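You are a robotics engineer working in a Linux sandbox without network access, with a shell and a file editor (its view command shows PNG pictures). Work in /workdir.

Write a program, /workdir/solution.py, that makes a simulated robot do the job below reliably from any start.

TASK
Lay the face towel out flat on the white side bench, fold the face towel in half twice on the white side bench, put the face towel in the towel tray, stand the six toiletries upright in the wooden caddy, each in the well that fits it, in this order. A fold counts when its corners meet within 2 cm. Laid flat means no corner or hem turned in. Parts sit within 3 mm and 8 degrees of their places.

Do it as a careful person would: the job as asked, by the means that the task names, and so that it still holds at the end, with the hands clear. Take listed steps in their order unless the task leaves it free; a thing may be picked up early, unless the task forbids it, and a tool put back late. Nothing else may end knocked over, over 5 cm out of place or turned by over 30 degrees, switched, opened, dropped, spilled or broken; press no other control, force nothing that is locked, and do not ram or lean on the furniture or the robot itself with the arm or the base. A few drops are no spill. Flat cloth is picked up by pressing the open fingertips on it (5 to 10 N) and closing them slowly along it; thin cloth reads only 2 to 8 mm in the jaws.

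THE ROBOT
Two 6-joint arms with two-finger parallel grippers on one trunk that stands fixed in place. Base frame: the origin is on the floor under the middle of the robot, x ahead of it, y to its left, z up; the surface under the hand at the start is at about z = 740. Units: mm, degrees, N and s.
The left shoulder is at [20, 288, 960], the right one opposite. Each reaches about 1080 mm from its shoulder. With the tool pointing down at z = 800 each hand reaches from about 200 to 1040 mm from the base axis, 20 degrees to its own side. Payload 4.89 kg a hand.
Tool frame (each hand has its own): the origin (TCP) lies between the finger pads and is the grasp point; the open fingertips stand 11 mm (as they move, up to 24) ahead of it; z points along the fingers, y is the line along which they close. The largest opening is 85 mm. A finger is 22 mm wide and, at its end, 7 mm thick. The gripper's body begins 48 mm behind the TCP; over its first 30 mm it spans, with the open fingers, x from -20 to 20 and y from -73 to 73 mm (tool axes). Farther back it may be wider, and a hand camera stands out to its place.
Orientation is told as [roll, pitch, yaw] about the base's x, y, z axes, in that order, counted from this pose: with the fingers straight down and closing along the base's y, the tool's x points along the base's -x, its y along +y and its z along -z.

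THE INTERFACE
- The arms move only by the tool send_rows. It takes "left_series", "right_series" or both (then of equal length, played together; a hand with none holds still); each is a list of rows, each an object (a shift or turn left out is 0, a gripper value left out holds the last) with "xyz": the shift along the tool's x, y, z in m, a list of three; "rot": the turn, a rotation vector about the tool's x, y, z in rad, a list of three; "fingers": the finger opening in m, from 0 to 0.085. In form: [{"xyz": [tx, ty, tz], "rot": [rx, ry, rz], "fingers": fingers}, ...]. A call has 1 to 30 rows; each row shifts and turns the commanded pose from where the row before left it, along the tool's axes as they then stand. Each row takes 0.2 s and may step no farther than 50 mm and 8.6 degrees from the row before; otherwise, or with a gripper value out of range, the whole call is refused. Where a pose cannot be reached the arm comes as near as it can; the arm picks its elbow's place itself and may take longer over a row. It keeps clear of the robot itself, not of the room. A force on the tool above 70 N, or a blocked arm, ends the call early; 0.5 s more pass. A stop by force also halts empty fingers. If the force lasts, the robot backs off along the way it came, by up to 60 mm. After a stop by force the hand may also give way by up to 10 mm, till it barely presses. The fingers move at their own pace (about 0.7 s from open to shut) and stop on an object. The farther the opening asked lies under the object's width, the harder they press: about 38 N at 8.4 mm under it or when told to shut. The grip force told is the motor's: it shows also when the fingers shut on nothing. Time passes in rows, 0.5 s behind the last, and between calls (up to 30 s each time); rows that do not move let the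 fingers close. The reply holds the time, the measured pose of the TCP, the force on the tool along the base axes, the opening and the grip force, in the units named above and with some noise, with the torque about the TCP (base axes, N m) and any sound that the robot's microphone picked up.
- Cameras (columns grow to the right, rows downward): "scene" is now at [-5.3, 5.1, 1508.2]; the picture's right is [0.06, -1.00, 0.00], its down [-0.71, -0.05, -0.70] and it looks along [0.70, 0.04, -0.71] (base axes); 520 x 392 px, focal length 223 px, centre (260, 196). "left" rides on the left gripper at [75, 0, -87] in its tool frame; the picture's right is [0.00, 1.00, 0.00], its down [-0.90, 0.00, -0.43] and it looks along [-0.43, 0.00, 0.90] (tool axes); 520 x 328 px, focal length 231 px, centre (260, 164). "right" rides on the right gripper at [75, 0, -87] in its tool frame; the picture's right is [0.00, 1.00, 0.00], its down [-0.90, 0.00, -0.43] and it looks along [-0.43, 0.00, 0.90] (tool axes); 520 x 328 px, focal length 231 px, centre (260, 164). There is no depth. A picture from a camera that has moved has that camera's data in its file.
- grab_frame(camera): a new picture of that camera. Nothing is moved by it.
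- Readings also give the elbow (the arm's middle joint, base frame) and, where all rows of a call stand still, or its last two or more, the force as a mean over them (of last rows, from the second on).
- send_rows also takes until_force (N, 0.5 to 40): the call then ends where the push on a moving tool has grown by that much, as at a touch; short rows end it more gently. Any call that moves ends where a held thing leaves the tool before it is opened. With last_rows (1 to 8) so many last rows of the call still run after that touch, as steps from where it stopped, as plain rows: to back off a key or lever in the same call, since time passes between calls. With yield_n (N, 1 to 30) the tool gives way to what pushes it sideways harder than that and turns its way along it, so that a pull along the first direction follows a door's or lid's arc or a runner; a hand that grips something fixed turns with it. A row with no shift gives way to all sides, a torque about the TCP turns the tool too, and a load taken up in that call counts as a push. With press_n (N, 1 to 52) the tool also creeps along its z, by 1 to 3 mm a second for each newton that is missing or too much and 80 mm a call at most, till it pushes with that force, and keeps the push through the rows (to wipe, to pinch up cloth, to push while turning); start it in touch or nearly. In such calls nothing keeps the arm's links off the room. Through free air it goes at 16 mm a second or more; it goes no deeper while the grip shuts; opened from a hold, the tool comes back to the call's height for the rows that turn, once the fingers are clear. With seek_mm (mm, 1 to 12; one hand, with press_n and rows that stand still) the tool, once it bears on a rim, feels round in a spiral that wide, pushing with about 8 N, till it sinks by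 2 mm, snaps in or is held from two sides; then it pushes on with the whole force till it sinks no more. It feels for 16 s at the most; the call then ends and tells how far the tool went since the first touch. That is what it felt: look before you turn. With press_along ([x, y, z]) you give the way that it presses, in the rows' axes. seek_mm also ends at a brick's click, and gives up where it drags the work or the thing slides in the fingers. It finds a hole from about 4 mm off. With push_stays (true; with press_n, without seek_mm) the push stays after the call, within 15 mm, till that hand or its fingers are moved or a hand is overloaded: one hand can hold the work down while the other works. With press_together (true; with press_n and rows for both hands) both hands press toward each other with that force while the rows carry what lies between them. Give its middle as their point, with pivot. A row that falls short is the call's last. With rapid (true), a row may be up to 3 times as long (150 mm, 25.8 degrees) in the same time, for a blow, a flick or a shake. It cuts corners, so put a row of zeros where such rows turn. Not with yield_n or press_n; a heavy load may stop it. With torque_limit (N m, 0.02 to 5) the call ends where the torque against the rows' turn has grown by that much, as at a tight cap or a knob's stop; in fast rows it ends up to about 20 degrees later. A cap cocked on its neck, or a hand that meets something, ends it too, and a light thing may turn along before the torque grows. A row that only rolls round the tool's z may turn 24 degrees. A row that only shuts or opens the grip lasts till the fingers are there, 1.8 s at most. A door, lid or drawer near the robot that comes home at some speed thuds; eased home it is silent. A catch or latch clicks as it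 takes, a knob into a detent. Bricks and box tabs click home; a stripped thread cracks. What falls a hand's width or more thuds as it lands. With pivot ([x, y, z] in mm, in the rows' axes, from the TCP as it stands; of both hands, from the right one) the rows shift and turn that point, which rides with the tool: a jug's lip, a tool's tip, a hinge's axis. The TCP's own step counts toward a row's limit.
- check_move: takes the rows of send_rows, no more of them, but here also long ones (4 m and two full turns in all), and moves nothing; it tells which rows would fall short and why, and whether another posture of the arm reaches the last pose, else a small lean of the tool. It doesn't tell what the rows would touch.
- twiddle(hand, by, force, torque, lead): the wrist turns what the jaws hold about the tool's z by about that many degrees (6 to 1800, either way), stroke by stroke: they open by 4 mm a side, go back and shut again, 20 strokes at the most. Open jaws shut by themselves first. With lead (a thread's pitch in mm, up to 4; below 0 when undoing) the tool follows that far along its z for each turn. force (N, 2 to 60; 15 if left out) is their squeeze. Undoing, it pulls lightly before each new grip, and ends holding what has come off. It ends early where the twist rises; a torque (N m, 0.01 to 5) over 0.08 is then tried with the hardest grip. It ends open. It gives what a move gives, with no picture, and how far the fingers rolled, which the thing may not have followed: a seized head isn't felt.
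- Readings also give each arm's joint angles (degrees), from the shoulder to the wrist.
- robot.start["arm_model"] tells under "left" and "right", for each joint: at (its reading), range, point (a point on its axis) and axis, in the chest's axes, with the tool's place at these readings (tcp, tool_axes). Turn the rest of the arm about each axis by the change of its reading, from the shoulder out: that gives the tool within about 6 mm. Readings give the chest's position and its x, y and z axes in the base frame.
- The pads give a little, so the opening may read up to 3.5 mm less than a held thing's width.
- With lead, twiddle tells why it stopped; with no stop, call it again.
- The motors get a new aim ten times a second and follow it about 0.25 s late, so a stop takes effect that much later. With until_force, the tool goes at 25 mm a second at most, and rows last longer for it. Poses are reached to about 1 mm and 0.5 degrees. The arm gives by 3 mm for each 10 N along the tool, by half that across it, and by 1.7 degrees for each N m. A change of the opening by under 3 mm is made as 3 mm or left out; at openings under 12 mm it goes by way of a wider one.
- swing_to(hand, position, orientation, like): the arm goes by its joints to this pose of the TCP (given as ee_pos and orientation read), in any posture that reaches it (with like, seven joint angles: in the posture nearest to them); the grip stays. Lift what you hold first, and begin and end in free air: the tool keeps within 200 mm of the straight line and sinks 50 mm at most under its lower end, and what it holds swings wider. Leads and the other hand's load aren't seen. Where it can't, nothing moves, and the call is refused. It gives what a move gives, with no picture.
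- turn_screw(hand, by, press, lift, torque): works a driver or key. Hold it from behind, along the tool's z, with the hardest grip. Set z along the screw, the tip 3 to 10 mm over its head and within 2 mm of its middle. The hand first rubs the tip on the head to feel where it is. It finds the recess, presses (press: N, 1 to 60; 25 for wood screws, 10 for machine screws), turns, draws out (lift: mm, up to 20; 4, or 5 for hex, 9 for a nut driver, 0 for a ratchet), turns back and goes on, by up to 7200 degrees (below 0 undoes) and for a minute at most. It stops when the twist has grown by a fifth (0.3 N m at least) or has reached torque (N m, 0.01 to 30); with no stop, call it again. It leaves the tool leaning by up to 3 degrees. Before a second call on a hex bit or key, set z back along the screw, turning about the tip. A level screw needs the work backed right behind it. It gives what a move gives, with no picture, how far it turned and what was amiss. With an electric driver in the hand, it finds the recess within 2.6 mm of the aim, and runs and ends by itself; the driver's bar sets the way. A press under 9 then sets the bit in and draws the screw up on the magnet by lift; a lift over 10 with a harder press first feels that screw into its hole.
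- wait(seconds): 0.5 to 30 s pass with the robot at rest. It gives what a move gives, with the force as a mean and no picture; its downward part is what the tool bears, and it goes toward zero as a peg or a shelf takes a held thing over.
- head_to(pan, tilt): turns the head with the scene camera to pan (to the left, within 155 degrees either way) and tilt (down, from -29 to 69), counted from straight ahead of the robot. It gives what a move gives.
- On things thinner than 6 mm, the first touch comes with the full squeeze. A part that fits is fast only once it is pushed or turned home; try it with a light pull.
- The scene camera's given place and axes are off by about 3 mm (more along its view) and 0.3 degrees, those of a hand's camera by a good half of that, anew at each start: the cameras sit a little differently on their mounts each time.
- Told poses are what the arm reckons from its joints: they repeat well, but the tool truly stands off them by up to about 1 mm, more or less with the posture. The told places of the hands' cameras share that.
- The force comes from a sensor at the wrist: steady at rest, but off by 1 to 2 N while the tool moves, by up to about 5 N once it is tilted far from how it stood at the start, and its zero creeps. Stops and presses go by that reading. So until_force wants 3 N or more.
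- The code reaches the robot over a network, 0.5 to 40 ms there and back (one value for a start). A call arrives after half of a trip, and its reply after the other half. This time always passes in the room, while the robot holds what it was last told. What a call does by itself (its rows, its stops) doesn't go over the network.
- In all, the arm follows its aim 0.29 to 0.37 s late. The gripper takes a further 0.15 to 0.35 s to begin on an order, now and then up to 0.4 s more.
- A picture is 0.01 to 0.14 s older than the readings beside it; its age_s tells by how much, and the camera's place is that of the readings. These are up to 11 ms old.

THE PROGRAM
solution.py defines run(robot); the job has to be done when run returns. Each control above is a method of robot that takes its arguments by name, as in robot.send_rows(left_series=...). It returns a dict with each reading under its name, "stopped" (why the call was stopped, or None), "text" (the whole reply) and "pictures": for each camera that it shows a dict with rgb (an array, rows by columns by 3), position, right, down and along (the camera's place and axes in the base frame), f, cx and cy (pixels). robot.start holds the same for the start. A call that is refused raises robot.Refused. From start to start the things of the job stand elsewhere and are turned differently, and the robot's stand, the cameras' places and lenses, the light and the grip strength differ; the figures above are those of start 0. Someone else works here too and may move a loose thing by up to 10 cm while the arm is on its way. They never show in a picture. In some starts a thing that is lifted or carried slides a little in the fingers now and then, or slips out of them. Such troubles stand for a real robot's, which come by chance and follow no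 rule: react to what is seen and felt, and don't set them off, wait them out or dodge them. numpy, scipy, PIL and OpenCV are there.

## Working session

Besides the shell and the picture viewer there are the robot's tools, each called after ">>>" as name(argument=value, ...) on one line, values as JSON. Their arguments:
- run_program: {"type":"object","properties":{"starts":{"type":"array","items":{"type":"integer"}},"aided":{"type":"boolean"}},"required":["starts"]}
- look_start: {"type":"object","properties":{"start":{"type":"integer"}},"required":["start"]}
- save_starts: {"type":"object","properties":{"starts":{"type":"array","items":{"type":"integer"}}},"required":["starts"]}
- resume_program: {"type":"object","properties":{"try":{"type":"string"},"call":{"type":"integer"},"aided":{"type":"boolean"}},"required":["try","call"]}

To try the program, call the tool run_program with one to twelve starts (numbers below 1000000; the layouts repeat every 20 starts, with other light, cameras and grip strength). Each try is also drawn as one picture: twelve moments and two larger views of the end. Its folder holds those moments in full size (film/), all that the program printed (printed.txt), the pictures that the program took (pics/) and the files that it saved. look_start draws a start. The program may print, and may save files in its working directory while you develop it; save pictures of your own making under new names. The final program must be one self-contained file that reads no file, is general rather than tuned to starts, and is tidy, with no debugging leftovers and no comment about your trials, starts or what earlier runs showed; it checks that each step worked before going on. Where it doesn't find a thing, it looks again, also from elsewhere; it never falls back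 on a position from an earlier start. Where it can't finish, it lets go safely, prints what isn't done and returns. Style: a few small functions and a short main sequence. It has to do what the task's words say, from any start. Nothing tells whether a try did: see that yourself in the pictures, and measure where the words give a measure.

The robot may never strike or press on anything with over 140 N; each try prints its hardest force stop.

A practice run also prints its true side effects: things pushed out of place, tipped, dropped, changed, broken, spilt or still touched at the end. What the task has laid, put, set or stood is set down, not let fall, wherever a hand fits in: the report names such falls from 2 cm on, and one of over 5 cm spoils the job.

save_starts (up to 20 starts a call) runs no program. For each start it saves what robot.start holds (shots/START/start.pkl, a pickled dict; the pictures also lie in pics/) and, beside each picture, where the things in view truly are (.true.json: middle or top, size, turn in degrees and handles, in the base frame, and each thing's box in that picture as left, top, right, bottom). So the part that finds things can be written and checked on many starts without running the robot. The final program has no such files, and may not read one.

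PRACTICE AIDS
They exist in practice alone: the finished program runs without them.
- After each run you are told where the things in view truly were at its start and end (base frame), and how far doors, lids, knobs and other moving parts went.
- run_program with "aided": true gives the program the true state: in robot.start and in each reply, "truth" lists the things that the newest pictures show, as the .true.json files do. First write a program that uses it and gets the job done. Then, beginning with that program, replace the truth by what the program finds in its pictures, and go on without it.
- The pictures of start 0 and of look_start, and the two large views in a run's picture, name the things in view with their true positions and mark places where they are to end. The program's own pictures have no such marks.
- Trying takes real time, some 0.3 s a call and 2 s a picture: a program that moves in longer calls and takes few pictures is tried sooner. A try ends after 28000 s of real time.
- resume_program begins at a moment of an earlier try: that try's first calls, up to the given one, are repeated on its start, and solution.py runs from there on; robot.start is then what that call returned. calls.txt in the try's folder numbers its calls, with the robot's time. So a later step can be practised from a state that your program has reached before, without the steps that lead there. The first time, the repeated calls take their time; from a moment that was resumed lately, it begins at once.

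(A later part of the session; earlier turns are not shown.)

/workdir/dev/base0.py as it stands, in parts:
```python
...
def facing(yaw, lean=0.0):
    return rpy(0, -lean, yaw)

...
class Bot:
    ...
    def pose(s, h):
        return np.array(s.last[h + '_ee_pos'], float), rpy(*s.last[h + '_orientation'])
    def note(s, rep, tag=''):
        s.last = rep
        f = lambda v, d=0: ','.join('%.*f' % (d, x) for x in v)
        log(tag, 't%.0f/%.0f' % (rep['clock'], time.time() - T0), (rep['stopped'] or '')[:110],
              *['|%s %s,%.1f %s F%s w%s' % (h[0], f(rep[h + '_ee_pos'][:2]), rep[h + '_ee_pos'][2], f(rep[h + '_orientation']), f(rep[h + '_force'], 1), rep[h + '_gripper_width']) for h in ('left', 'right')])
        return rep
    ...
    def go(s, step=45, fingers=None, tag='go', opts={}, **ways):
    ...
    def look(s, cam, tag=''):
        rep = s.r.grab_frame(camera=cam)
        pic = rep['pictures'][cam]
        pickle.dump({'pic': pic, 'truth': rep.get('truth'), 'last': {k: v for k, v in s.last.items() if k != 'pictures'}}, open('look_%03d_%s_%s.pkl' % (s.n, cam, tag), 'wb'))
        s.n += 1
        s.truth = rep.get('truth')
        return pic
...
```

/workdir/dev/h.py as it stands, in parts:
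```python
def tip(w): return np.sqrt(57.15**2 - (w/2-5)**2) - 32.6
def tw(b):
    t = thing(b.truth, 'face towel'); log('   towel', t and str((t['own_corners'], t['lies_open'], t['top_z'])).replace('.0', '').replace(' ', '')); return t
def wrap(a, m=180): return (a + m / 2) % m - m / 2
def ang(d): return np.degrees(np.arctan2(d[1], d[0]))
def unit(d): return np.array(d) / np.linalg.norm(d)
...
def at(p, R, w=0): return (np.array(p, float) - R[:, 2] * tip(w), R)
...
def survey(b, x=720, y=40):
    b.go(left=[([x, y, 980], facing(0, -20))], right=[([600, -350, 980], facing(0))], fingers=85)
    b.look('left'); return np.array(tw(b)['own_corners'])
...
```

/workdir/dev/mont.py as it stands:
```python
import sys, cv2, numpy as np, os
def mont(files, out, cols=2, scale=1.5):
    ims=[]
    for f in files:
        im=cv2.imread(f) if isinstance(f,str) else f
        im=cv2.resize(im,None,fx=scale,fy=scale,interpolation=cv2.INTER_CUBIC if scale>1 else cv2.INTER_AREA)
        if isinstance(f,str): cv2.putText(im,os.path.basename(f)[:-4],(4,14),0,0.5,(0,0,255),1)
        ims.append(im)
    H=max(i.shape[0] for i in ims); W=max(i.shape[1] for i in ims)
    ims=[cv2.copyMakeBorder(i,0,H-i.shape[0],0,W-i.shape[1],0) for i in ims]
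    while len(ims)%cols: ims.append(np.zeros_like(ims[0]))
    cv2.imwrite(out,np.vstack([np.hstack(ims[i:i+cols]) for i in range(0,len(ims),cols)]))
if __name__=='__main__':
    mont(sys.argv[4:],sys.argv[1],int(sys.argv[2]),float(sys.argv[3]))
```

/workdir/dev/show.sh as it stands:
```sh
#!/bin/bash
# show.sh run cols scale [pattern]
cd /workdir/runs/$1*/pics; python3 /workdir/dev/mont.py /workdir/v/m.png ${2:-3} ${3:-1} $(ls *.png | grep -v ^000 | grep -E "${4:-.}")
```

View /workdir/v/m.png

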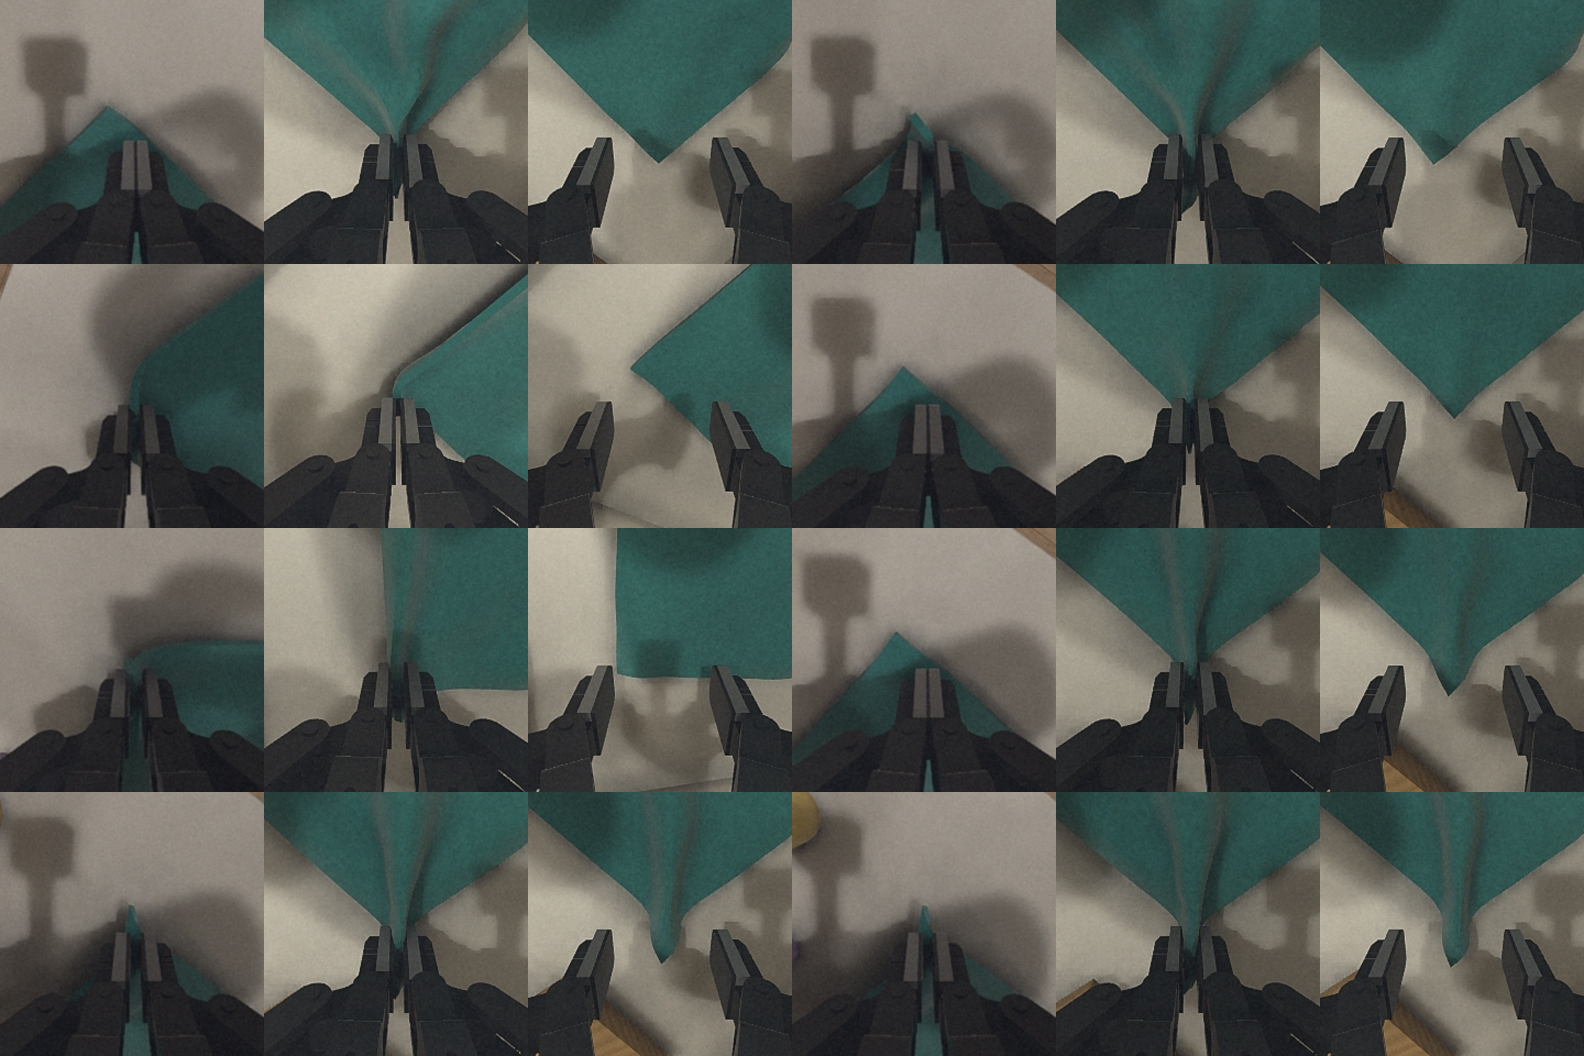

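```bash
cd /workdir/dev; cat >> h.py <<'EOF'
def v3(p, z=0): return np.array([p[0], p[1], z], float)
def yaw_for(n, near):
    return near + wrap(ang(n) - 90 - near)
def hem_pinch(b, D=32, w=44, N=6, n=7, z0=742, **pts):
    """pts: hand -> (point on hem, inward normal, yaw)"""
    b.go(step=45, fingers=w, **{h: [(v3(p + nn * (D - w / 2), 850), facing(y)), (v3(p + nn * (D - w / 2), z0 + tip(w) + 3), facing(y))] for h, (p, nn, y) in pts.items()})
    ser = {}
    for h, (p, nn, y) in pts.items():
        s = np.sign(facing(y)[:2, 1] @ nn)
        ws = np.linspace(w, 4, n + 1)[1:]
        ser[h + '_series'] = [{}] * 3 + [{'fingers': x / 1000, 'xyz': [0, s * (w - 4) / n / 2000, 0]} for x in ws] + [{'fingers': 0, 'xyz': [0.001, 0, 0]}, {'xyz': [-0.001, 0, 0]}, {}]
    b.note(b.r.send_rows(press_n=N, **ser), 'close')
def let_go(b, hands, fwd, w=50, n=4):
    ser = {}
    for h in hands:
        R = b.pose(h)[1]
        ser[h + '_series'] = [{'fingers': w * (i + 1) / n / 1000, 'xyz': list(R.T @ v3(fwd) * w / 2 / n / 1000)} for i in range(n)] + [{}] * 2
    b.note(b.r.send_rows(**ser), 'open')
def hem_pts(C, i, j, side=15):
    e = unit((C[j] - C[i])[:2]); n = np.array([-e[1], e[0]])
    if n @ (C.mean(0) - C[i])[:2] < 0: n = -n
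    return C[i][:2] + e * side, C[j][:2] - e * side, n
EOF
cat > e7.py <<'EOF'
def run(robot):
    b = Bot(robot)
    b.last = robot.wait(seconds=0.5)
    C = np.array([[881,-118,743],[581,-22,748],[640,250,748],[930,160,747.]])
    pl, pr, n = hem_pts(C, 1, 0); y = yaw_for(n, -45)
    b.go(left=[([*pl, 900], facing(y))], right=[([*pr, 900], facing(y))], fingers=44)
    hem_pinch(b, left=(pl, n, y), right=(pr, n, y))
    b.look('left'); b.look('right'); tw(b)
    half = 120; y0 = 30
    both = lambda *pts: dict(left=[at([x, y0 + half, z], facing(-90)) for x, z in pts], right=[at([x, y0 - half, z], facing(-90)) for x, z in pts])
    b.go(step=45, left=[at([*pl + [20, 60], 1000], facing(y)), at([640, y0 + half, 1070], facing(-90))], right=[at([*pr + [-20, 70], 1000], facing(y)), at([640, y0 - half, 1070], facing(-90))])
    half = 150
    b.go(step=5, **both((640, 1070)), opts=dict(until_force=3))
    half = (b.pose('left')[0][1] - b.pose('right')[0][1]) / 2 - 2
    b.look('scene'); b.look('left'); b.look('right'); tw(b)
    b.go(step=45, **both((450, 1060), (450, 790), (650, 765), (810, 750)))
    b.look('left'); b.look('right'); tw(b)
    let_go(b, ['left', 'right'], [1, 0])
    b.look('left'); b.look('right'); tw(b)
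    b.go(step=40, **both((850, 850)))
    C = survey(b, 690, 35)
    pl, pr, n = hem_pts(C, 2, 3); y = yaw_for(n, -90)
    if pl[1] < pr[1]: pl, pr = pr, pl
    b.go(left=[([*pl, 900], facing(y))], right=[([*pr, 900], facing(y))], fingers=44)
    hem_pinch(b, left=(pl, n, y), right=(pr, n, y))
    b.look('left'); b.look('right'); tw(b)
    path = [(45, 785), (90, 845), (150, 865), (210, 830), (255, 775), (268, 755)]
    b.go(step=30, **{h: [at(v3(p + n * s, z), facing(y)) for s, z in path] for h, p in (('left', pl), ('right', pr))})
    b.look('left'); b.look('right'); tw(b)
    let_go(b, ['left', 'right'], n)
    b.look('left'); b.look('right'); tw(b)
    b.go(step=40, **{h: [at(v3(p + n * 305, 850), facing(y))] for h, p in (('left', pl), ('right', pr))})
    C = survey(b, 740, 35)
EOF
cat base0.py h.py e7.py > ../solution.py
```

```text
(no output)
```

>>> resume_program(try="runs/005_start3", call=35, aided=true)

```text
start 3: the program ran to its end; ended at 99 s after 35 calls; force stops 0; side effects: none; picture: runs/009_start3/film.png
truly, at the start (base frame, mm): face towel middle [696.0, 48.0, 763.0], its own corners [[782.0, 131.0, 745.0], [707.0, 14.0, 744.0], [763.0, 14.0, 758.0], [584.0, 152.0, 743.0]], 24% lying open; towel tray top [715.0, 317.0, 744.0], turned -93.0 degrees; wooden caddy middle [845.0, -333.0, 751.0], turned 69.0 degrees; toner bottle middle [554.0, -411.0, 782.0], turned 21.0 degrees; face oil bottle middle [548.0, -347.0, 777.0], turned -160.0 degrees; mask brush middle [714.0, -237.0, 779.0], turned -75.0 degrees; mask jar middle [673.0, -420.0, 758.0], turned 98.0 degrees; wrapped face soap middle [665.0, -162.0, 759.0], turned 151.0 degrees; balm stick middle [576.0, -176.0, 767.0], turned 95.0 degrees; towel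 tray middle [715.0, 317.0, 751.0], turned -93.0 degrees; pink pyjama shorts middle [621.0, -566.0, 781.0], its own corners (two of the hem, then the upper outer ends) [[577.0, -551.0, 745.0], [585.0, -662.0, 746.0], [698.0, -666.0, 745.0], [721.0, -537.0, 747.0]], the middle of its top edge [649.0, -632.0, 745.0], 17% lying open; washing basket middle [625.0, -586.0, 780.0], turned -90.0 degrees; light switch rocker middle [985.0, 350.0, 1143.0], turned to 7.0 degrees (shut -7.0, open 7.0)
truly, at the end (base frame, mm): face towel middle [753.0, 24.0, 746.0], its own corners [[841.0, -131.0, 754.0], [829.0, 182.0, 744.0], [813.0, 189.0, 751.0], [831.0, -126.0, 756.0]], 52% lying open; white side bench top [747.0, 40.0, 740.0], turned 90.0 degrees; towel tray top [715.0, 317.0, 744.0], turned -93.0 degrees; wooden caddy middle [845.0, -333.0, 751.0], turned 69.0 degrees; toner bottle middle [554.0, -411.0, 782.0], turned 21.0 degrees; face oil bottle middle [548.0, -347.0, 777.0], turned -160.0 degrees; mask brush middle [714.0, -237.0, 779.0], turned -75.0 degrees; mask jar middle [673.0, -420.0, 758.0], turned 98.0 degrees; wrapped face soap middle [665.0, -162.0, 759.0], turned 151.0 degrees; balm stick middle [576.0, -176.0, 767.0], turned 95.0 degrees; pink pyjama shorts middle [621.0, -566.0, 781.0], its own corners (two of the hem, then the upper outer ends) [[577.0, -551.0, 745.0], [585.0, -662.0, 746.0], [698.0, -666.0, 745.0], [721.0, -537.0, 747.0]], the middle of its top edge [649.0, -632.0, 745.0], 17% lying open; washing basket middle [625.0, -586.0, 780.0], turned -90.0 degrees; towel tray middle [715.0, 317.0, 751.0], turned -93.0 degrees; light switch rocker middle [985.0, 350.0, 1143.0], turned to 7.0 degrees (shut -7.0, open 7.0)
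truly, parts that move: light switch rocker turns from -7 (shut) to 7 (open) degrees: 7 at the start, 7 to 7 on the way, 7 at the end
```

```bash
cd /workdir; cat runs/009*/log.txt; dev/show.sh 009 4 0.8
```

```text
go t52/5  |l 594,-28,900.6 -0,-0,-18 F0.1,0.0,0.0 w44.5 |r 868,-114,899.2 -0,0,-18 F-0.3,-0.1,0.4 w44.0
go t54/10  |l 598,-17,766.9 -0,0,-18 F-0.3,0.7,1.2 w44.5 |r 870,-104,767.3 -0,-0,-18 F-0.2,-0.1,1.2 w44.0
close t57/23  |l 604,1,768.6 -0,0,-18 F-1.2,-1.4,5.4 w4.5 |r 876,-87,767.6 0,-0,-18 F-1.6,-1.9,6.5 w5.6
   towel ([[889,-92,743],[598,2,760],[717,66,748],[896,185,747]],0.67,774)
go t59/33  |l 615,34,1020.9 0,0,-18 F-0.3,0.2,-0.8 w4.0 |r 846,-43,1014.2 -0,-0,-18 F-0.1,0.1,0.1 w5.6
go t66/60  |l 632,127,1069.3 0,0,-64 F-0.2,0.1,-0.6 w4.0 |r 715,-93,1064.6 0,0,-64 F0.0,0.0,0.0 w5.6
go t71/79  |l 641,180,1096.9 -0,0,-90 F-0.5,-1.7,-0.5 w4.0 |r 641,-121,1094.0 0,0,-90 F0.0,1.4,0.2 w5.6
   towel ([[640,-134,1069],[641,185,1088],[663,168,773],[604,-114,786]],09,1088)
go t76/103  |l 810,178,774.7 0,0,-90 F-0.4,0.2,0.3 w4.0 |r 809,-120,773.9 -0,-0,-90 F-0.3,0.0,0.6 w5.6
   towel ([[808,-133,750],[809,183,766],[512,172,743],[529,-144,747]],0.94,766)
open t78/109  |l 836,178,774.2 0,0,-90 F-0.7,0.0,-0.4 w50.4 |r 834,-120,773.3 -0,-0,-90 F-0.6,-0.1,0.3 w49.9
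   towel ([[841,-130,756],[829,182,743],[513,172,743],[531,-144,747]],1,756)
go t79/112  |l 850,178,874.1 0,-0,-90 F-0.2,0.4,-0.6 w50.4 |r 851,-118,875.5 0,-0,-90 F-0.3,-0.2,-0.1 w49.9
go t82/116  |l 689,35,980.1 0,20,0 F0.0,0.6,-0.3 w85.1 |r 600,-350,978.2 0,0,0 F0.0,0.3,0.5 w85.1
   towel ([[841,-130,756],[829,182,743],[513,172,743],[531,-144,747]],1,756)
go t85/120  |l 514,158,900.9 -0,-0,-87 F-0.1,-0.4,-0.3 w44.5 |r 531,-128,899.2 -0,-0,-87 F-0.4,0.0,0.5 w44.0
go t86/123  |l 524,158,767.0 0,0,-87 F-0.1,0.4,1.1 w44.5 |r 541,-129,766.7 0,0,-87 F0.0,0.1,0.7 w44.0
close t89/133  |l 545,159,767.9 0,0,-87 F-2.7,0.9,7.2 w5.6 |r 560,-127,767.2 0,0,-87 F-1.7,0.3,6.0 w5.6
   towel ([[840,-131,755],[828,183,743],[542,173,742],[560,-140,743]],0.94,757)
go t93/147  |l 781,173,777.6 -0,0,-87 F-0.8,-0.1,0.6 w5.6 |r 798,-114,776.6 -0,-0,-87 F-0.3,-0.2,1.2 w5.6
   towel ([[840,-131,755],[829,183,743],[778,186,752],[797,-128,753]],0.52,766)
open t95/154  |l 806,174,777.1 -0,-0,-87 F-0.4,-0.1,-0.6 w50.9 |r 823,-113,776.8 -0,-0,-87 F-0.1,0.0,0.4 w50.4
   towel ([[841,-131,754],[829,182,744],[813,189,751],[831,-126,756]],0.52,758)
go t96/158  |l 818,174,874.3 0,0,-87 F-0.5,0.4,-0.8 w50.9 |r 834,-112,874.2 0,-0,-87 F-0.3,0.0,0.3 w50.4
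go t99/161  |l 740,35,980.4 0,20,0 F0.0,0.1,-0.3 w85.1 |r 600,-350,978.5 0,-0,0 F-0.2,-0.1,0.4 w85.1
   towel ([[841,-131,754],[829,182,744],[813,189,751],[831,-126,756]],0.52,758)
```

View /workdir/v/m.png

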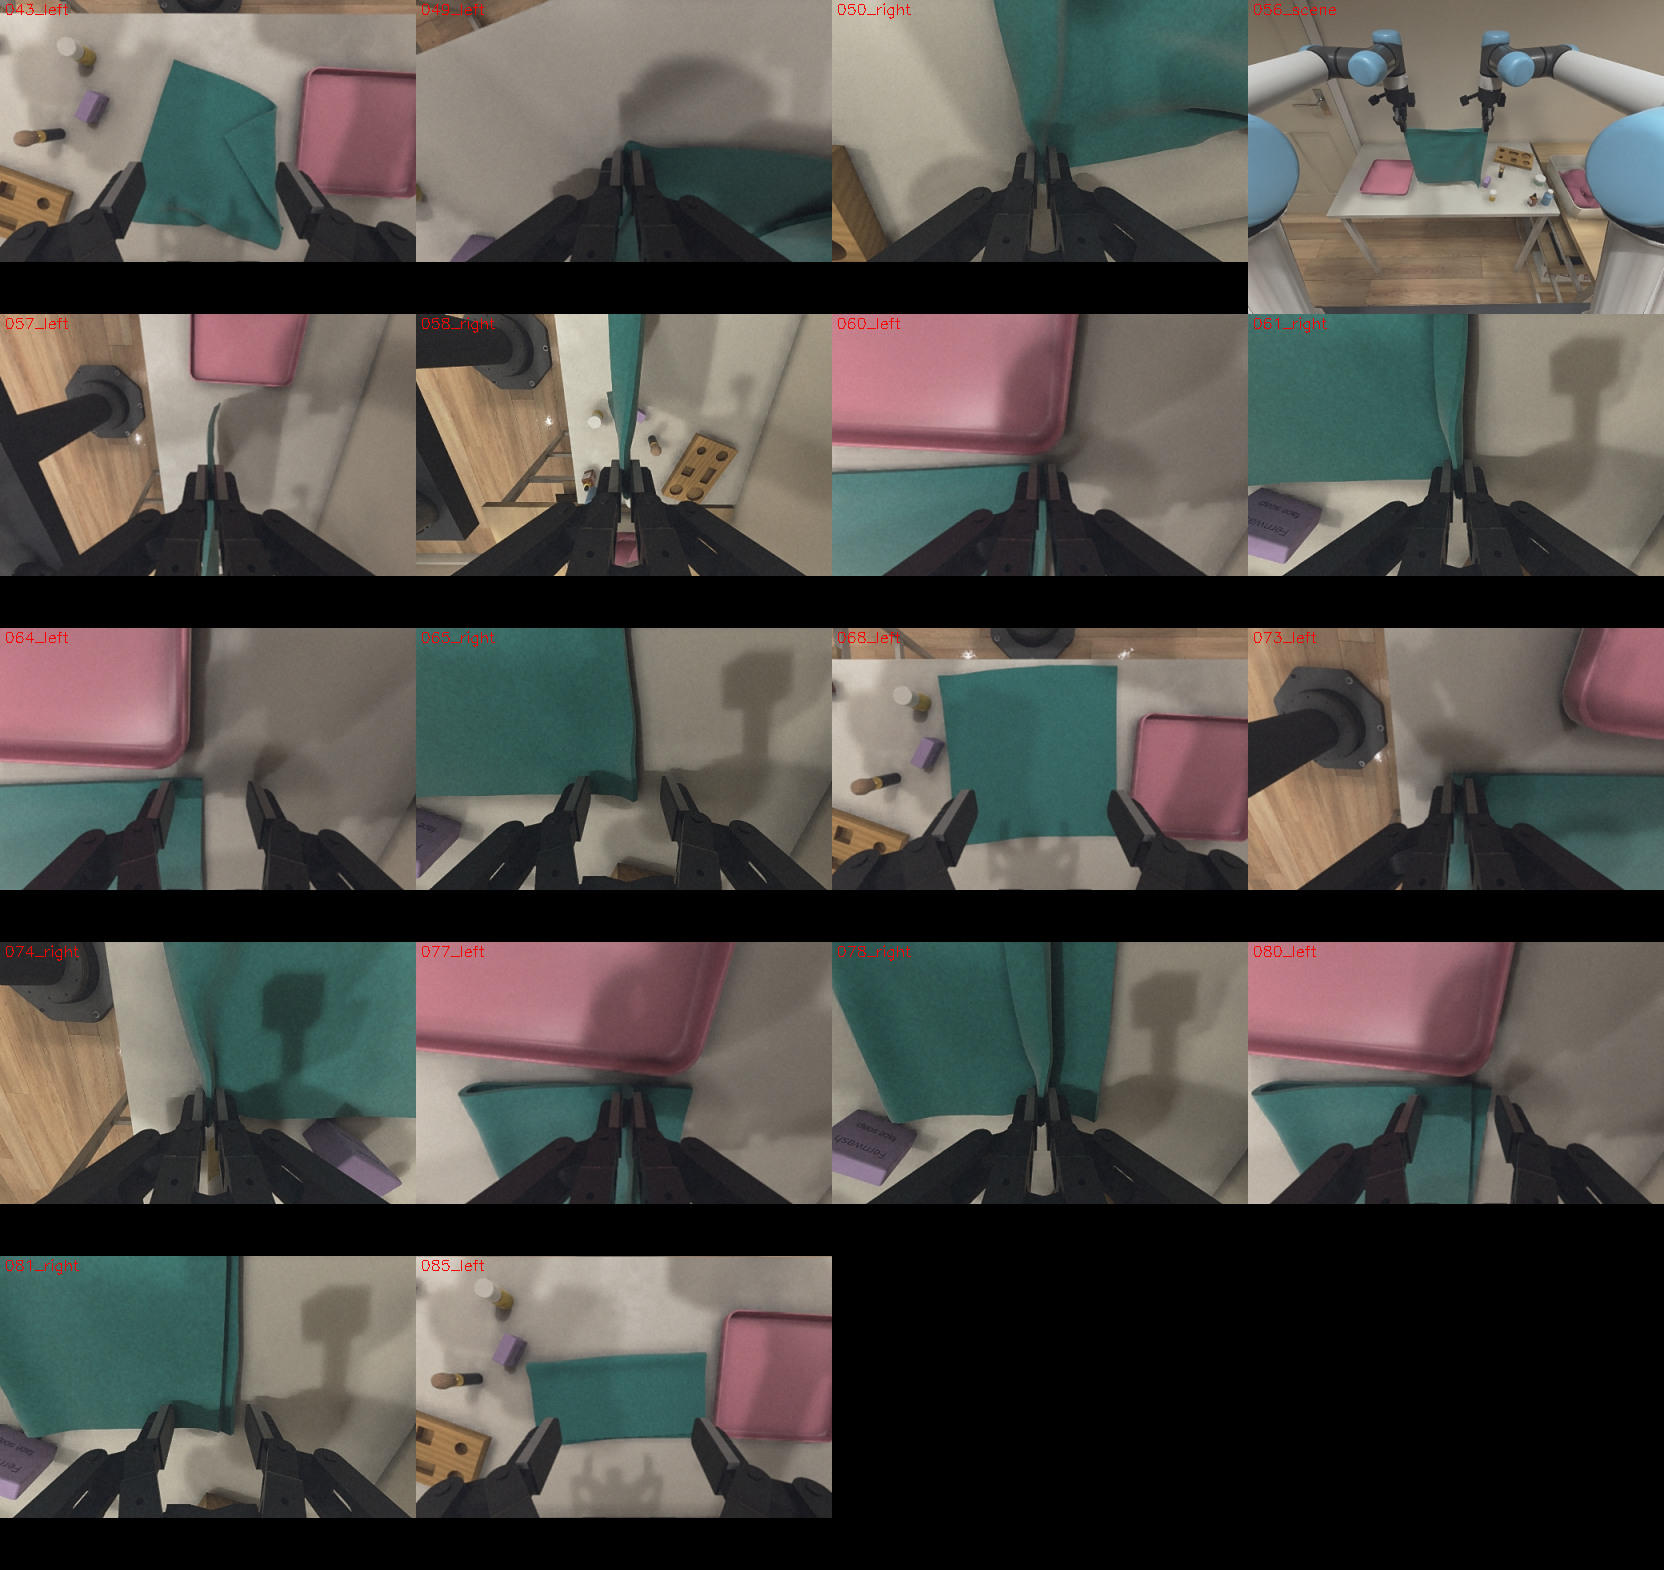

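```bash
cd /workdir/dev; sed -n 8,16p ../runs/009*/calls.txt | head -0; grep -n "" ../runs/009*/calls.txt | sed -n 36,48p; cat > e8.py <<'EOF'
def run(robot):
    b = Bot(robot)
    b.last = robot.wait(seconds=0.5)
    p = np.array([755., -134]); n = unit([-0.045, 1]); y = yaw_for(n, 0)
    b.go(left=[([700, 380, 1000], facing(0))], right=[([*p, 900], facing(y))], fingers=48)
    hem_pinch(b, D=38, w=48, z0=746, right=(p, n, y))
    b.look('right'); tw(b)
    path = [(50, 785), (95, 840), (155, 860), (215, 830), (265, 780), (279, 762)]
    b.go(step=30, right=[at(v3(p + n * s, z), facing(y)) for s, z in path[:3]])
    b.look('right'); b.look('scene'); tw(b)
    b.go(step=30, right=[at(v3(p + n * s, z), facing(y)) for s, z in path[3:]])
    b.look('right'); tw(b)
    let_go(b, ['right'], n, 46)
    b.look('right'); tw(b)
    b.go(step=40, right=[at(v3(p + n * 315, 850), facing(y))])
    b.go(right=[([740, 100, 900], facing(0, -15))], fingers=85)
    b.look('right'); tw(b)
    p = np.array([748., 22])
    b.go(right=[([*p, 880], facing(y))], fingers=56)
    hem_pinch(b, D=44, w=58, z0=755, N=8, right=(p, n, y))
    b.look('right'); tw(b)
    b.go(step=30, right=[at(v3(p + n * 60, 800), facing(y)), at(v3(p + n * 130, 900), facing(y))])
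    b.look('right'); b.look('scene'); tw(b)
    b.go(left=[([600, 600, 1000], facing(0))])
    T = np.array([715., 317]); y = -3
    b.go(step=30, right=[at(v3(T + [0, 100], 900), facing(y))])
    b.look('right'); b.look('scene'); tw(b)
    b.go(step=20, right=[at(v3(T + [0, 90], 860), facing(y)), at(v3(T + [0, 30], 820), facing(y)), at(v3(T + [0, -36], 762), facing(y))])
    b.look('right'); tw(b)
    let_go(b, ['right'], -n, 50)
    b.look('right'); tw(b)
    b.go(step=40, right=[at(v3(T + [0, -60], 850), facing(y))])
    b.go(right=[([600, -200, 1000], facing(0))], left=[([715, 317, 920], facing(0, -15))], fingers=85)
    b.look('left'); tw(b)
EOF
cat base0.py h.py e8.py > ../solution.py
```

```text
36:36 48.3 s wait
37:37 51.7 s send_rows
38:38 54.1 s send_rows
39:39 57.3 s send_rows
40:40 57.3 s grab_frame
41:41 57.3 s grab_frame
42:42 59.3 s send_rows
43:43 66.0 s send_rows
44:44 71.0 s send_rows
45:45 71.0 s grab_frame
46:46 71.0 s grab_frame
47:47 71.0 s grab_frame
48:48 75.8 s send_rows
```

>>> resume_program(try="runs/009_start3", call=70, aided=true)

```text
start 3: the program ran to its end; ended at 134 s after 33 calls; force stops 0; side effects: none; picture: runs/010_start3/film.png
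truly, at the start (base frame, mm): face towel middle [696.0, 48.0, 763.0], its own corners [[782.0, 131.0, 745.0], [707.0, 14.0, 744.0], [763.0, 14.0, 758.0], [584.0, 152.0, 743.0]], 24% lying open; towel tray top [715.0, 317.0, 744.0], turned -93.0 degrees; wooden caddy middle [845.0, -333.0, 751.0], turned 69.0 degrees; toner bottle middle [554.0, -411.0, 782.0], turned 21.0 degrees; face oil bottle middle [548.0, -347.0, 777.0], turned -160.0 degrees; mask brush middle [714.0, -237.0, 779.0], turned -75.0 degrees; mask jar middle [673.0, -420.0, 758.0], turned 98.0 degrees; wrapped face soap middle [665.0, -162.0, 759.0], turned 151.0 degrees; balm stick middle [576.0, -176.0, 767.0], turned 95.0 degrees; towel tray middle [715.0, 317.0, 751.0], turned -93.0 degrees; pink pyjama shorts middle [621.0, -566.0, 781.0], its own corners (two of the hem, then the upper outer ends) [[577.0, -551.0, 745.0], [585.0, -662.0, 746.0], [698.0, -666.0, 745.0], [721.0, -537.0, 747.0]], the middle of its top edge [649.0, -632.0, 745.0], 17% lying open; washing basket middle [625.0, -586.0, 780.0], turned -90.0 degrees; light switch rocker middle [985.0, 350.0, 1143.0], turned to 7.0 degrees (shut -7.0, open 7.0)
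truly, at the end (base frame, mm): face towel middle [738.0, 155.0, 768.0], its own corners [[808.0, 191.0, 743.0], [819.0, 151.0, 744.0], [794.0, 175.0, 743.0], [794.0, 184.0, 747.0]], 19% lying open; white side bench top [747.0, 40.0, 740.0], turned 90.0 degrees; towel tray top [715.0, 317.0, 744.0], turned -93.0 degrees; wooden caddy middle [845.0, -333.0, 751.0], turned 69.0 degrees; toner bottle middle [554.0, -411.0, 782.0], turned 21.0 degrees; face oil bottle middle [548.0, -347.0, 777.0], turned -160.0 degrees; mask brush middle [714.0, -237.0, 779.0], turned -75.0 degrees; mask jar middle [673.0, -420.0, 758.0], turned 98.0 degrees; wrapped face soap middle [665.0, -162.0, 759.0], turned 151.0 degrees; balm stick middle [576.0, -176.0, 767.0], turned 95.0 degrees; towel tray middle [715.0, 317.0, 751.0], turned -93.0 degrees; light switch rocker middle [985.0, 350.0, 1143.0], turned to 7.0 degrees (shut -7.0, open 7.0); pink pyjama shorts middle [621.0, -566.0, 781.0], its own corners (two of the hem, then the upper outer ends) [[577.0, -551.0, 745.0], [585.0, -662.0, 746.0], [698.0, -666.0, 745.0], [721.0, -537.0, 747.0]], the middle of its top edge [649.0, -632.0, 745.0], 17% lying open
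truly, parts that move: light switch rocker turns from -7 (shut) to 7 (open) degrees: 7 at the start, 7 to 7 on the way, 7 at the end; door lever turns from 0 (shut) to 40 (open) degrees: -0 at the start, -0 to -0 on the way, -0 at the end
```

```bash
cd /workdir; cat runs/010*/log.txt; dev/show.sh 010 4 0.8
```

```text
go t103/135  |l 700,379,998.0 -0,0,0 F-0.5,0.6,-0.5 w48.3 |r 755,-135,899.4 -0,0,2 F-0.5,-0.1,0.9 w48.3
go t105/137  |l 699,379,998.0 -0,0,0 F-0.4,0.3,-0.4 w48.3 |r 755,-120,770.6 -0,0,3 F0.2,-0.3,1.0 w48.3
close t108/146  |l 699,379,998.1 -0,0,0 F-0.2,0.1,-0.2 w48.3 |r 753,-99,771.0 -0,-0,3 F0.7,-2.2,6.2 w8.3
   towel ([[827,-133,760],[828,181,744],[812,186,751],[816,-127,765]],0.49,765)
go t110/154  |l 699,379,998.0 -0,0,0 F0.0,0.3,-0.4 w48.3 |r 748,21,881.9 0,0,3 F0.0,-0.9,0.1 w8.0
   towel ([[825,-16,861],[828,181,744],[812,186,751],[812,-7,872]],0.32,879)
go t112/162  |l 700,379,998.0 -0,0,0 F-0.3,0.6,-0.4 w48.3 |r 744,144,787.5 0,-0,2 F-0.1,-1.1,2.7 w8.0
   towel ([[819,115,790],[827,187,744],[811,193,751],[811,126,789]],0.26,792)
open t114/170  |l 700,379,998.1 -0,0,0 F-0.1,0.1,-0.2 w48.3 |r 742,167,786.3 0,-0,2 F-0.3,-0.2,0.5 w46.1
   towel ([[825,172,784],[828,189,744],[811,194,749],[816,195,756]],0.27,786)
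go t116/173  |l 700,379,998.0 -0,0,0 F-0.3,0.2,-0.2 w48.3 |r 741,181,873.8 0,-0,2 F0.0,-0.1,0.0 w46.1
go t116/174  |l 699,379,998.1 -0,0,0 F-0.6,0.0,-0.2 w48.3 |r 739,120,893.8 0,11,1 F0.4,0.1,0.6 w84.8
   towel ([[828,179,756],[828,189,744],[812,194,749],[817,195,756]],0.27,779)
go t118/177  |l 700,378,998.2 -0,0,0 F-0.4,-0.1,-0.4 w48.3 |r 748,21,880.2 -0,0,3 F-0.1,0.1,0.8 w56.0
go t119/179  |l 699,379,998.2 -0,0,0 F-0.5,0.2,-0.3 w48.3 |r 748,37,777.2 -0,0,3 F0.2,0.2,1.4 w58.9
close t122/193  |l 699,378,998.3 -0,0,0 F-0.6,0.2,-0.4 w48.3 |r 747,64,776.2 0,-0,2 F0.3,-1.8,8.6 w12.8
   towel ([[832,176,756],[831,187,744],[815,193,749],[820,193,755]],0.25,779)
go t124/203  |l 699,379,998.1 -0,0,0 F-0.5,0.3,0.0 w48.3 |r 742,152,920.0 -0,0,3 F-0.2,-0.1,0.3 w12.8
   towel ([[824,176,788],[822,153,743],[808,163,757],[811,172,763]],0.11,913)
go t126/210  |l 600,600,999.6 -0,-0,0 F-0.1,0.3,0.2 w48.3 |r 742,153,920.4 -0,0,3 F-0.2,0.0,-0.2 w12.8
go t127/213  |l 600,600,999.4 -0,-0,0 F0.0,0.7,-0.3 w48.3 |r 739,174,920.1 0,0,2 F0.2,-0.3,0.0 w12.8
   towel ([[821,193,786],[821,153,744],[805,180,756],[807,188,762]],0.11,913)
go t128/218  |l 600,600,999.6 -0,-0,0 F-0.2,0.3,-0.3 w48.3 |r 737,178,919.2 0,-0,2 F0.1,-0.5,0.2 w12.8
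   towel ([[820,199,786],[821,153,743],[804,186,755],[806,194,761]],0.12,912)
open t130/224  |l 600,600,999.6 -0,-0,0 F0.0,0.3,0.0 w48.3 |r 738,152,919.4 0,-0,2 F-0.1,0.2,0.5 w49.9
   towel ([[808,191,743],[819,151,744],[794,175,743],[794,184,747]],0.19,801)
go t131/226  |l 600,600,999.6 -0,-0,0 F-0.2,0.5,-0.1 w48.3 |r 727,195,899.9 0,-0,0 F0.2,-0.1,0.6 w49.9
go t134/229  |l 714,316,919.8 0,15,-0 F-0.1,0.6,-0.4 w85.1 |r 600,-201,999.8 0,-0,0 F0.0,-0.2,0.4 w84.8
   towel ([[808,191,743],[819,151,744],[794,175,743],[794,184,747]],0.19,801)
```

View /workdir/v/m.png

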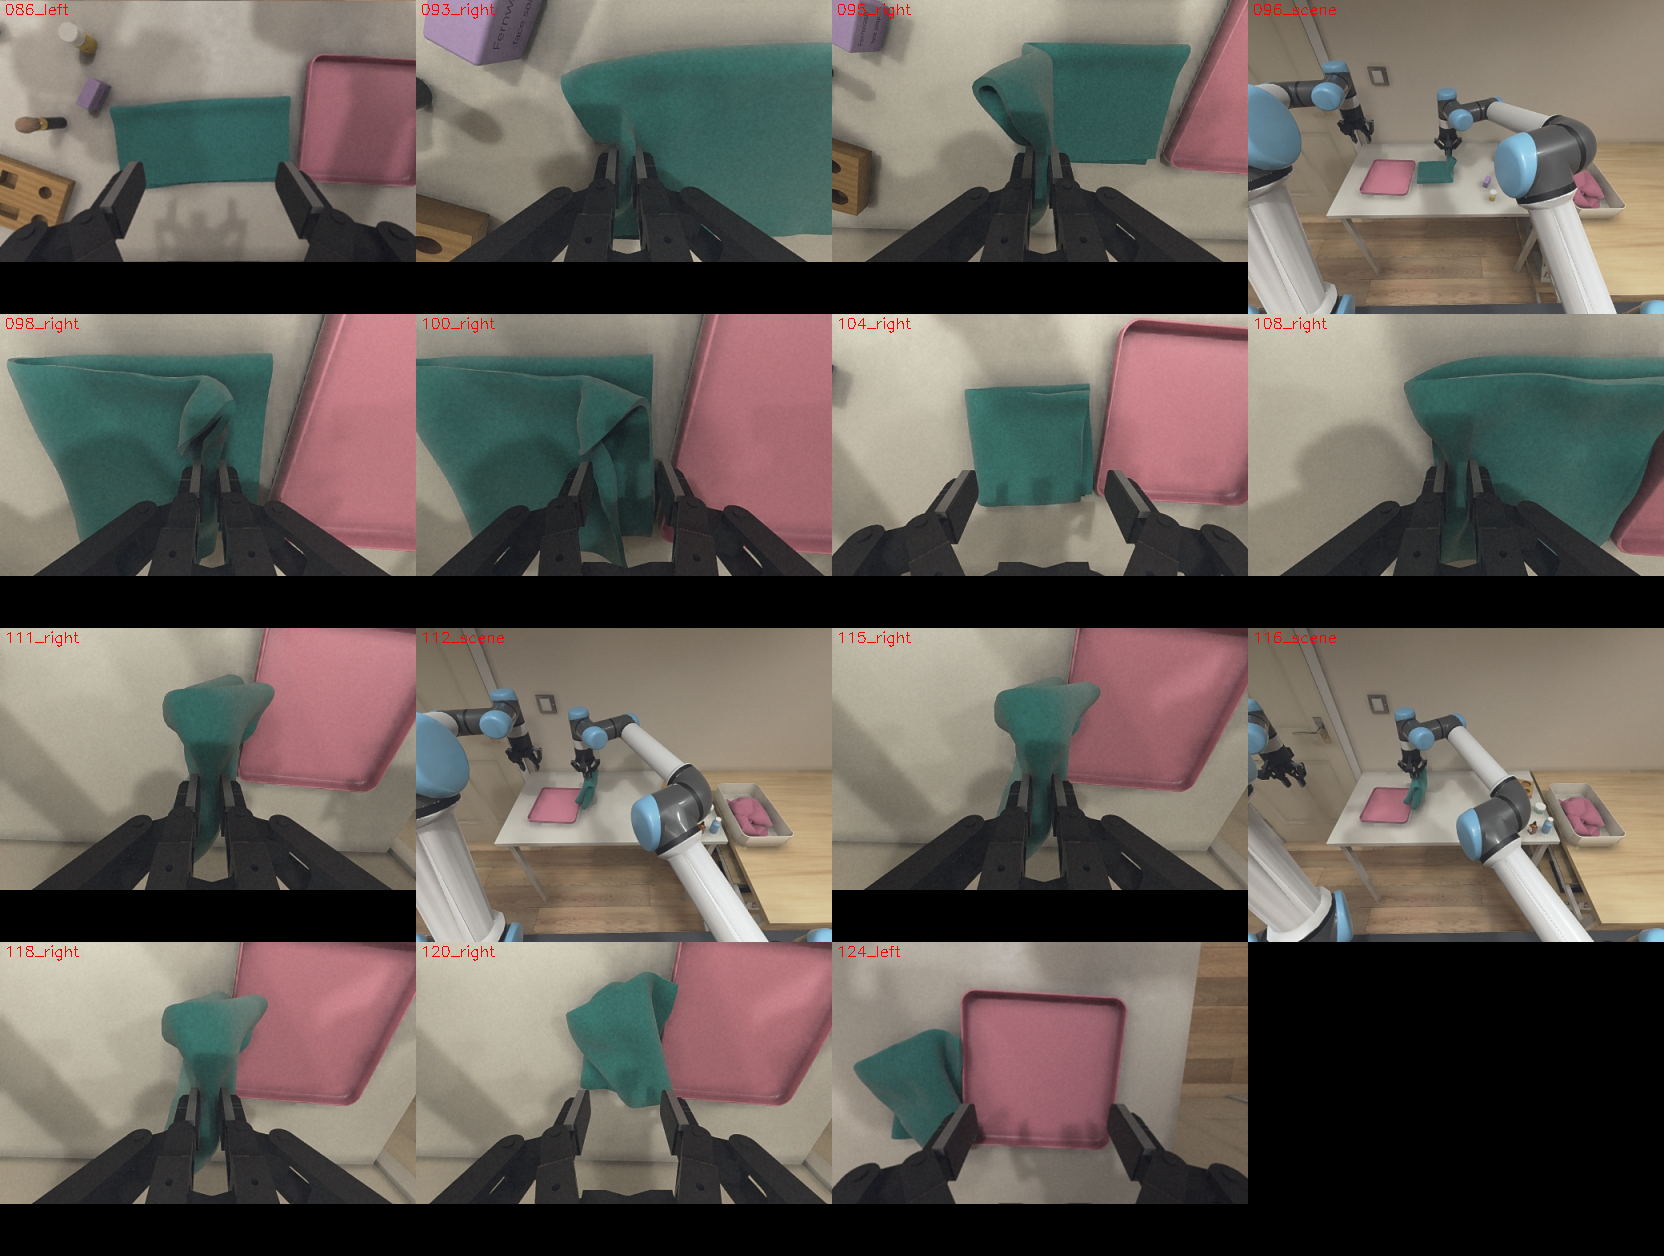

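```bash
cd /workdir; cat > dev/geo.py <<'EOF'
import numpy as np, cv2, pickle
def project(pic, P):
    d = np.asarray(P, float) - pic['position']
    z = d @ pic['along']
    return np.stack([pic['cx'] + pic['f'] * (d @ pic['right']) / z, pic['cy'] + pic['f'] * (d @ pic['down']) / z], -1)
def plane(pic, o, ex, ey, nx, ny, off=-0.5):
    j, i = np.meshgrid(np.arange(nx), np.arange(ny))
    P = np.asarray(o) + j[..., None] * np.asarray(ex) + i[..., None] * np.asarray(ey)
    uv = (project(pic, P) + off).astype(np.float32)
    return cv2.remap(pic['rgb'], uv[..., 0], uv[..., 1], cv2.INTER_CUBIC)
def load(f): return pickle.load(open(f, 'rb'))
EOF
python3 - <<'EOF'
import sys; sys.path.insert(0,'dev')
from geo import *
pic=load('runs/002_start0/look_003_right_caddy.pkl')['pic']
a=np.radians(141); ex=np.array([np.cos(a),np.sin(a),0]); ey=np.array([-np.sin(a),np.cos(a),0])
s=0.2
im=plane(pic,np.array([914,-158,762])-110*ex+70*ey,ex*s,-ey*s,1100,700)[:,:,::-1].copy()
for x in range(-100,101,10):
    cv2.line(im,(int((x+110)/s),0),(int((x+110)/s),700),(255,0,0) if x%50==0 else (200,160,160),1)
for y in range(-60,61,10):
    cv2.line(im,(0,int((70-y)/s)),(1100,int((70-y)/s)),(255,0,0) if y%50==0 else (200,160,160),1)
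# side views of toiletries on a vertical plane through the axis
tiles=[]
for f,name in [('007_right_items','toner bottle'),('003_right_caddy','face oil bottle'),('007_right_items','face oil bottle'),('000_left_towel','mask brush'),('006_right_items','balm stick'),('007_right_items','mask jar')]:
    d=load(f'runs/002_start0/look_{f}.pkl'); pic=d['pic']
    c=np.array([t for t in d['truth'] if t['name']==name][0]['centre']); c[2]=740
    v=c-pic['position']; e=np.array([v[1],-v[0],0]); e/=np.linalg.norm(e)
    t=plane(pic,c-35*e+[0,0,110],e*0.25,[0,0,-0.25],280,560)[:,:,::-1].copy()
    for z in range(0,100,10): cv2.line(t,(0,int((110-z)*4)),(20,int((110-z)*4)),(0,0,255),1)
    tiles.append(t)
T=np.hstack(tiles)
cv2.imwrite('v/m.png',np.vstack([cv2.copyMakeBorder(im,0,0,0,T.shape[1]-1100,0),T]))
EOF
```

```text
(no output)
```

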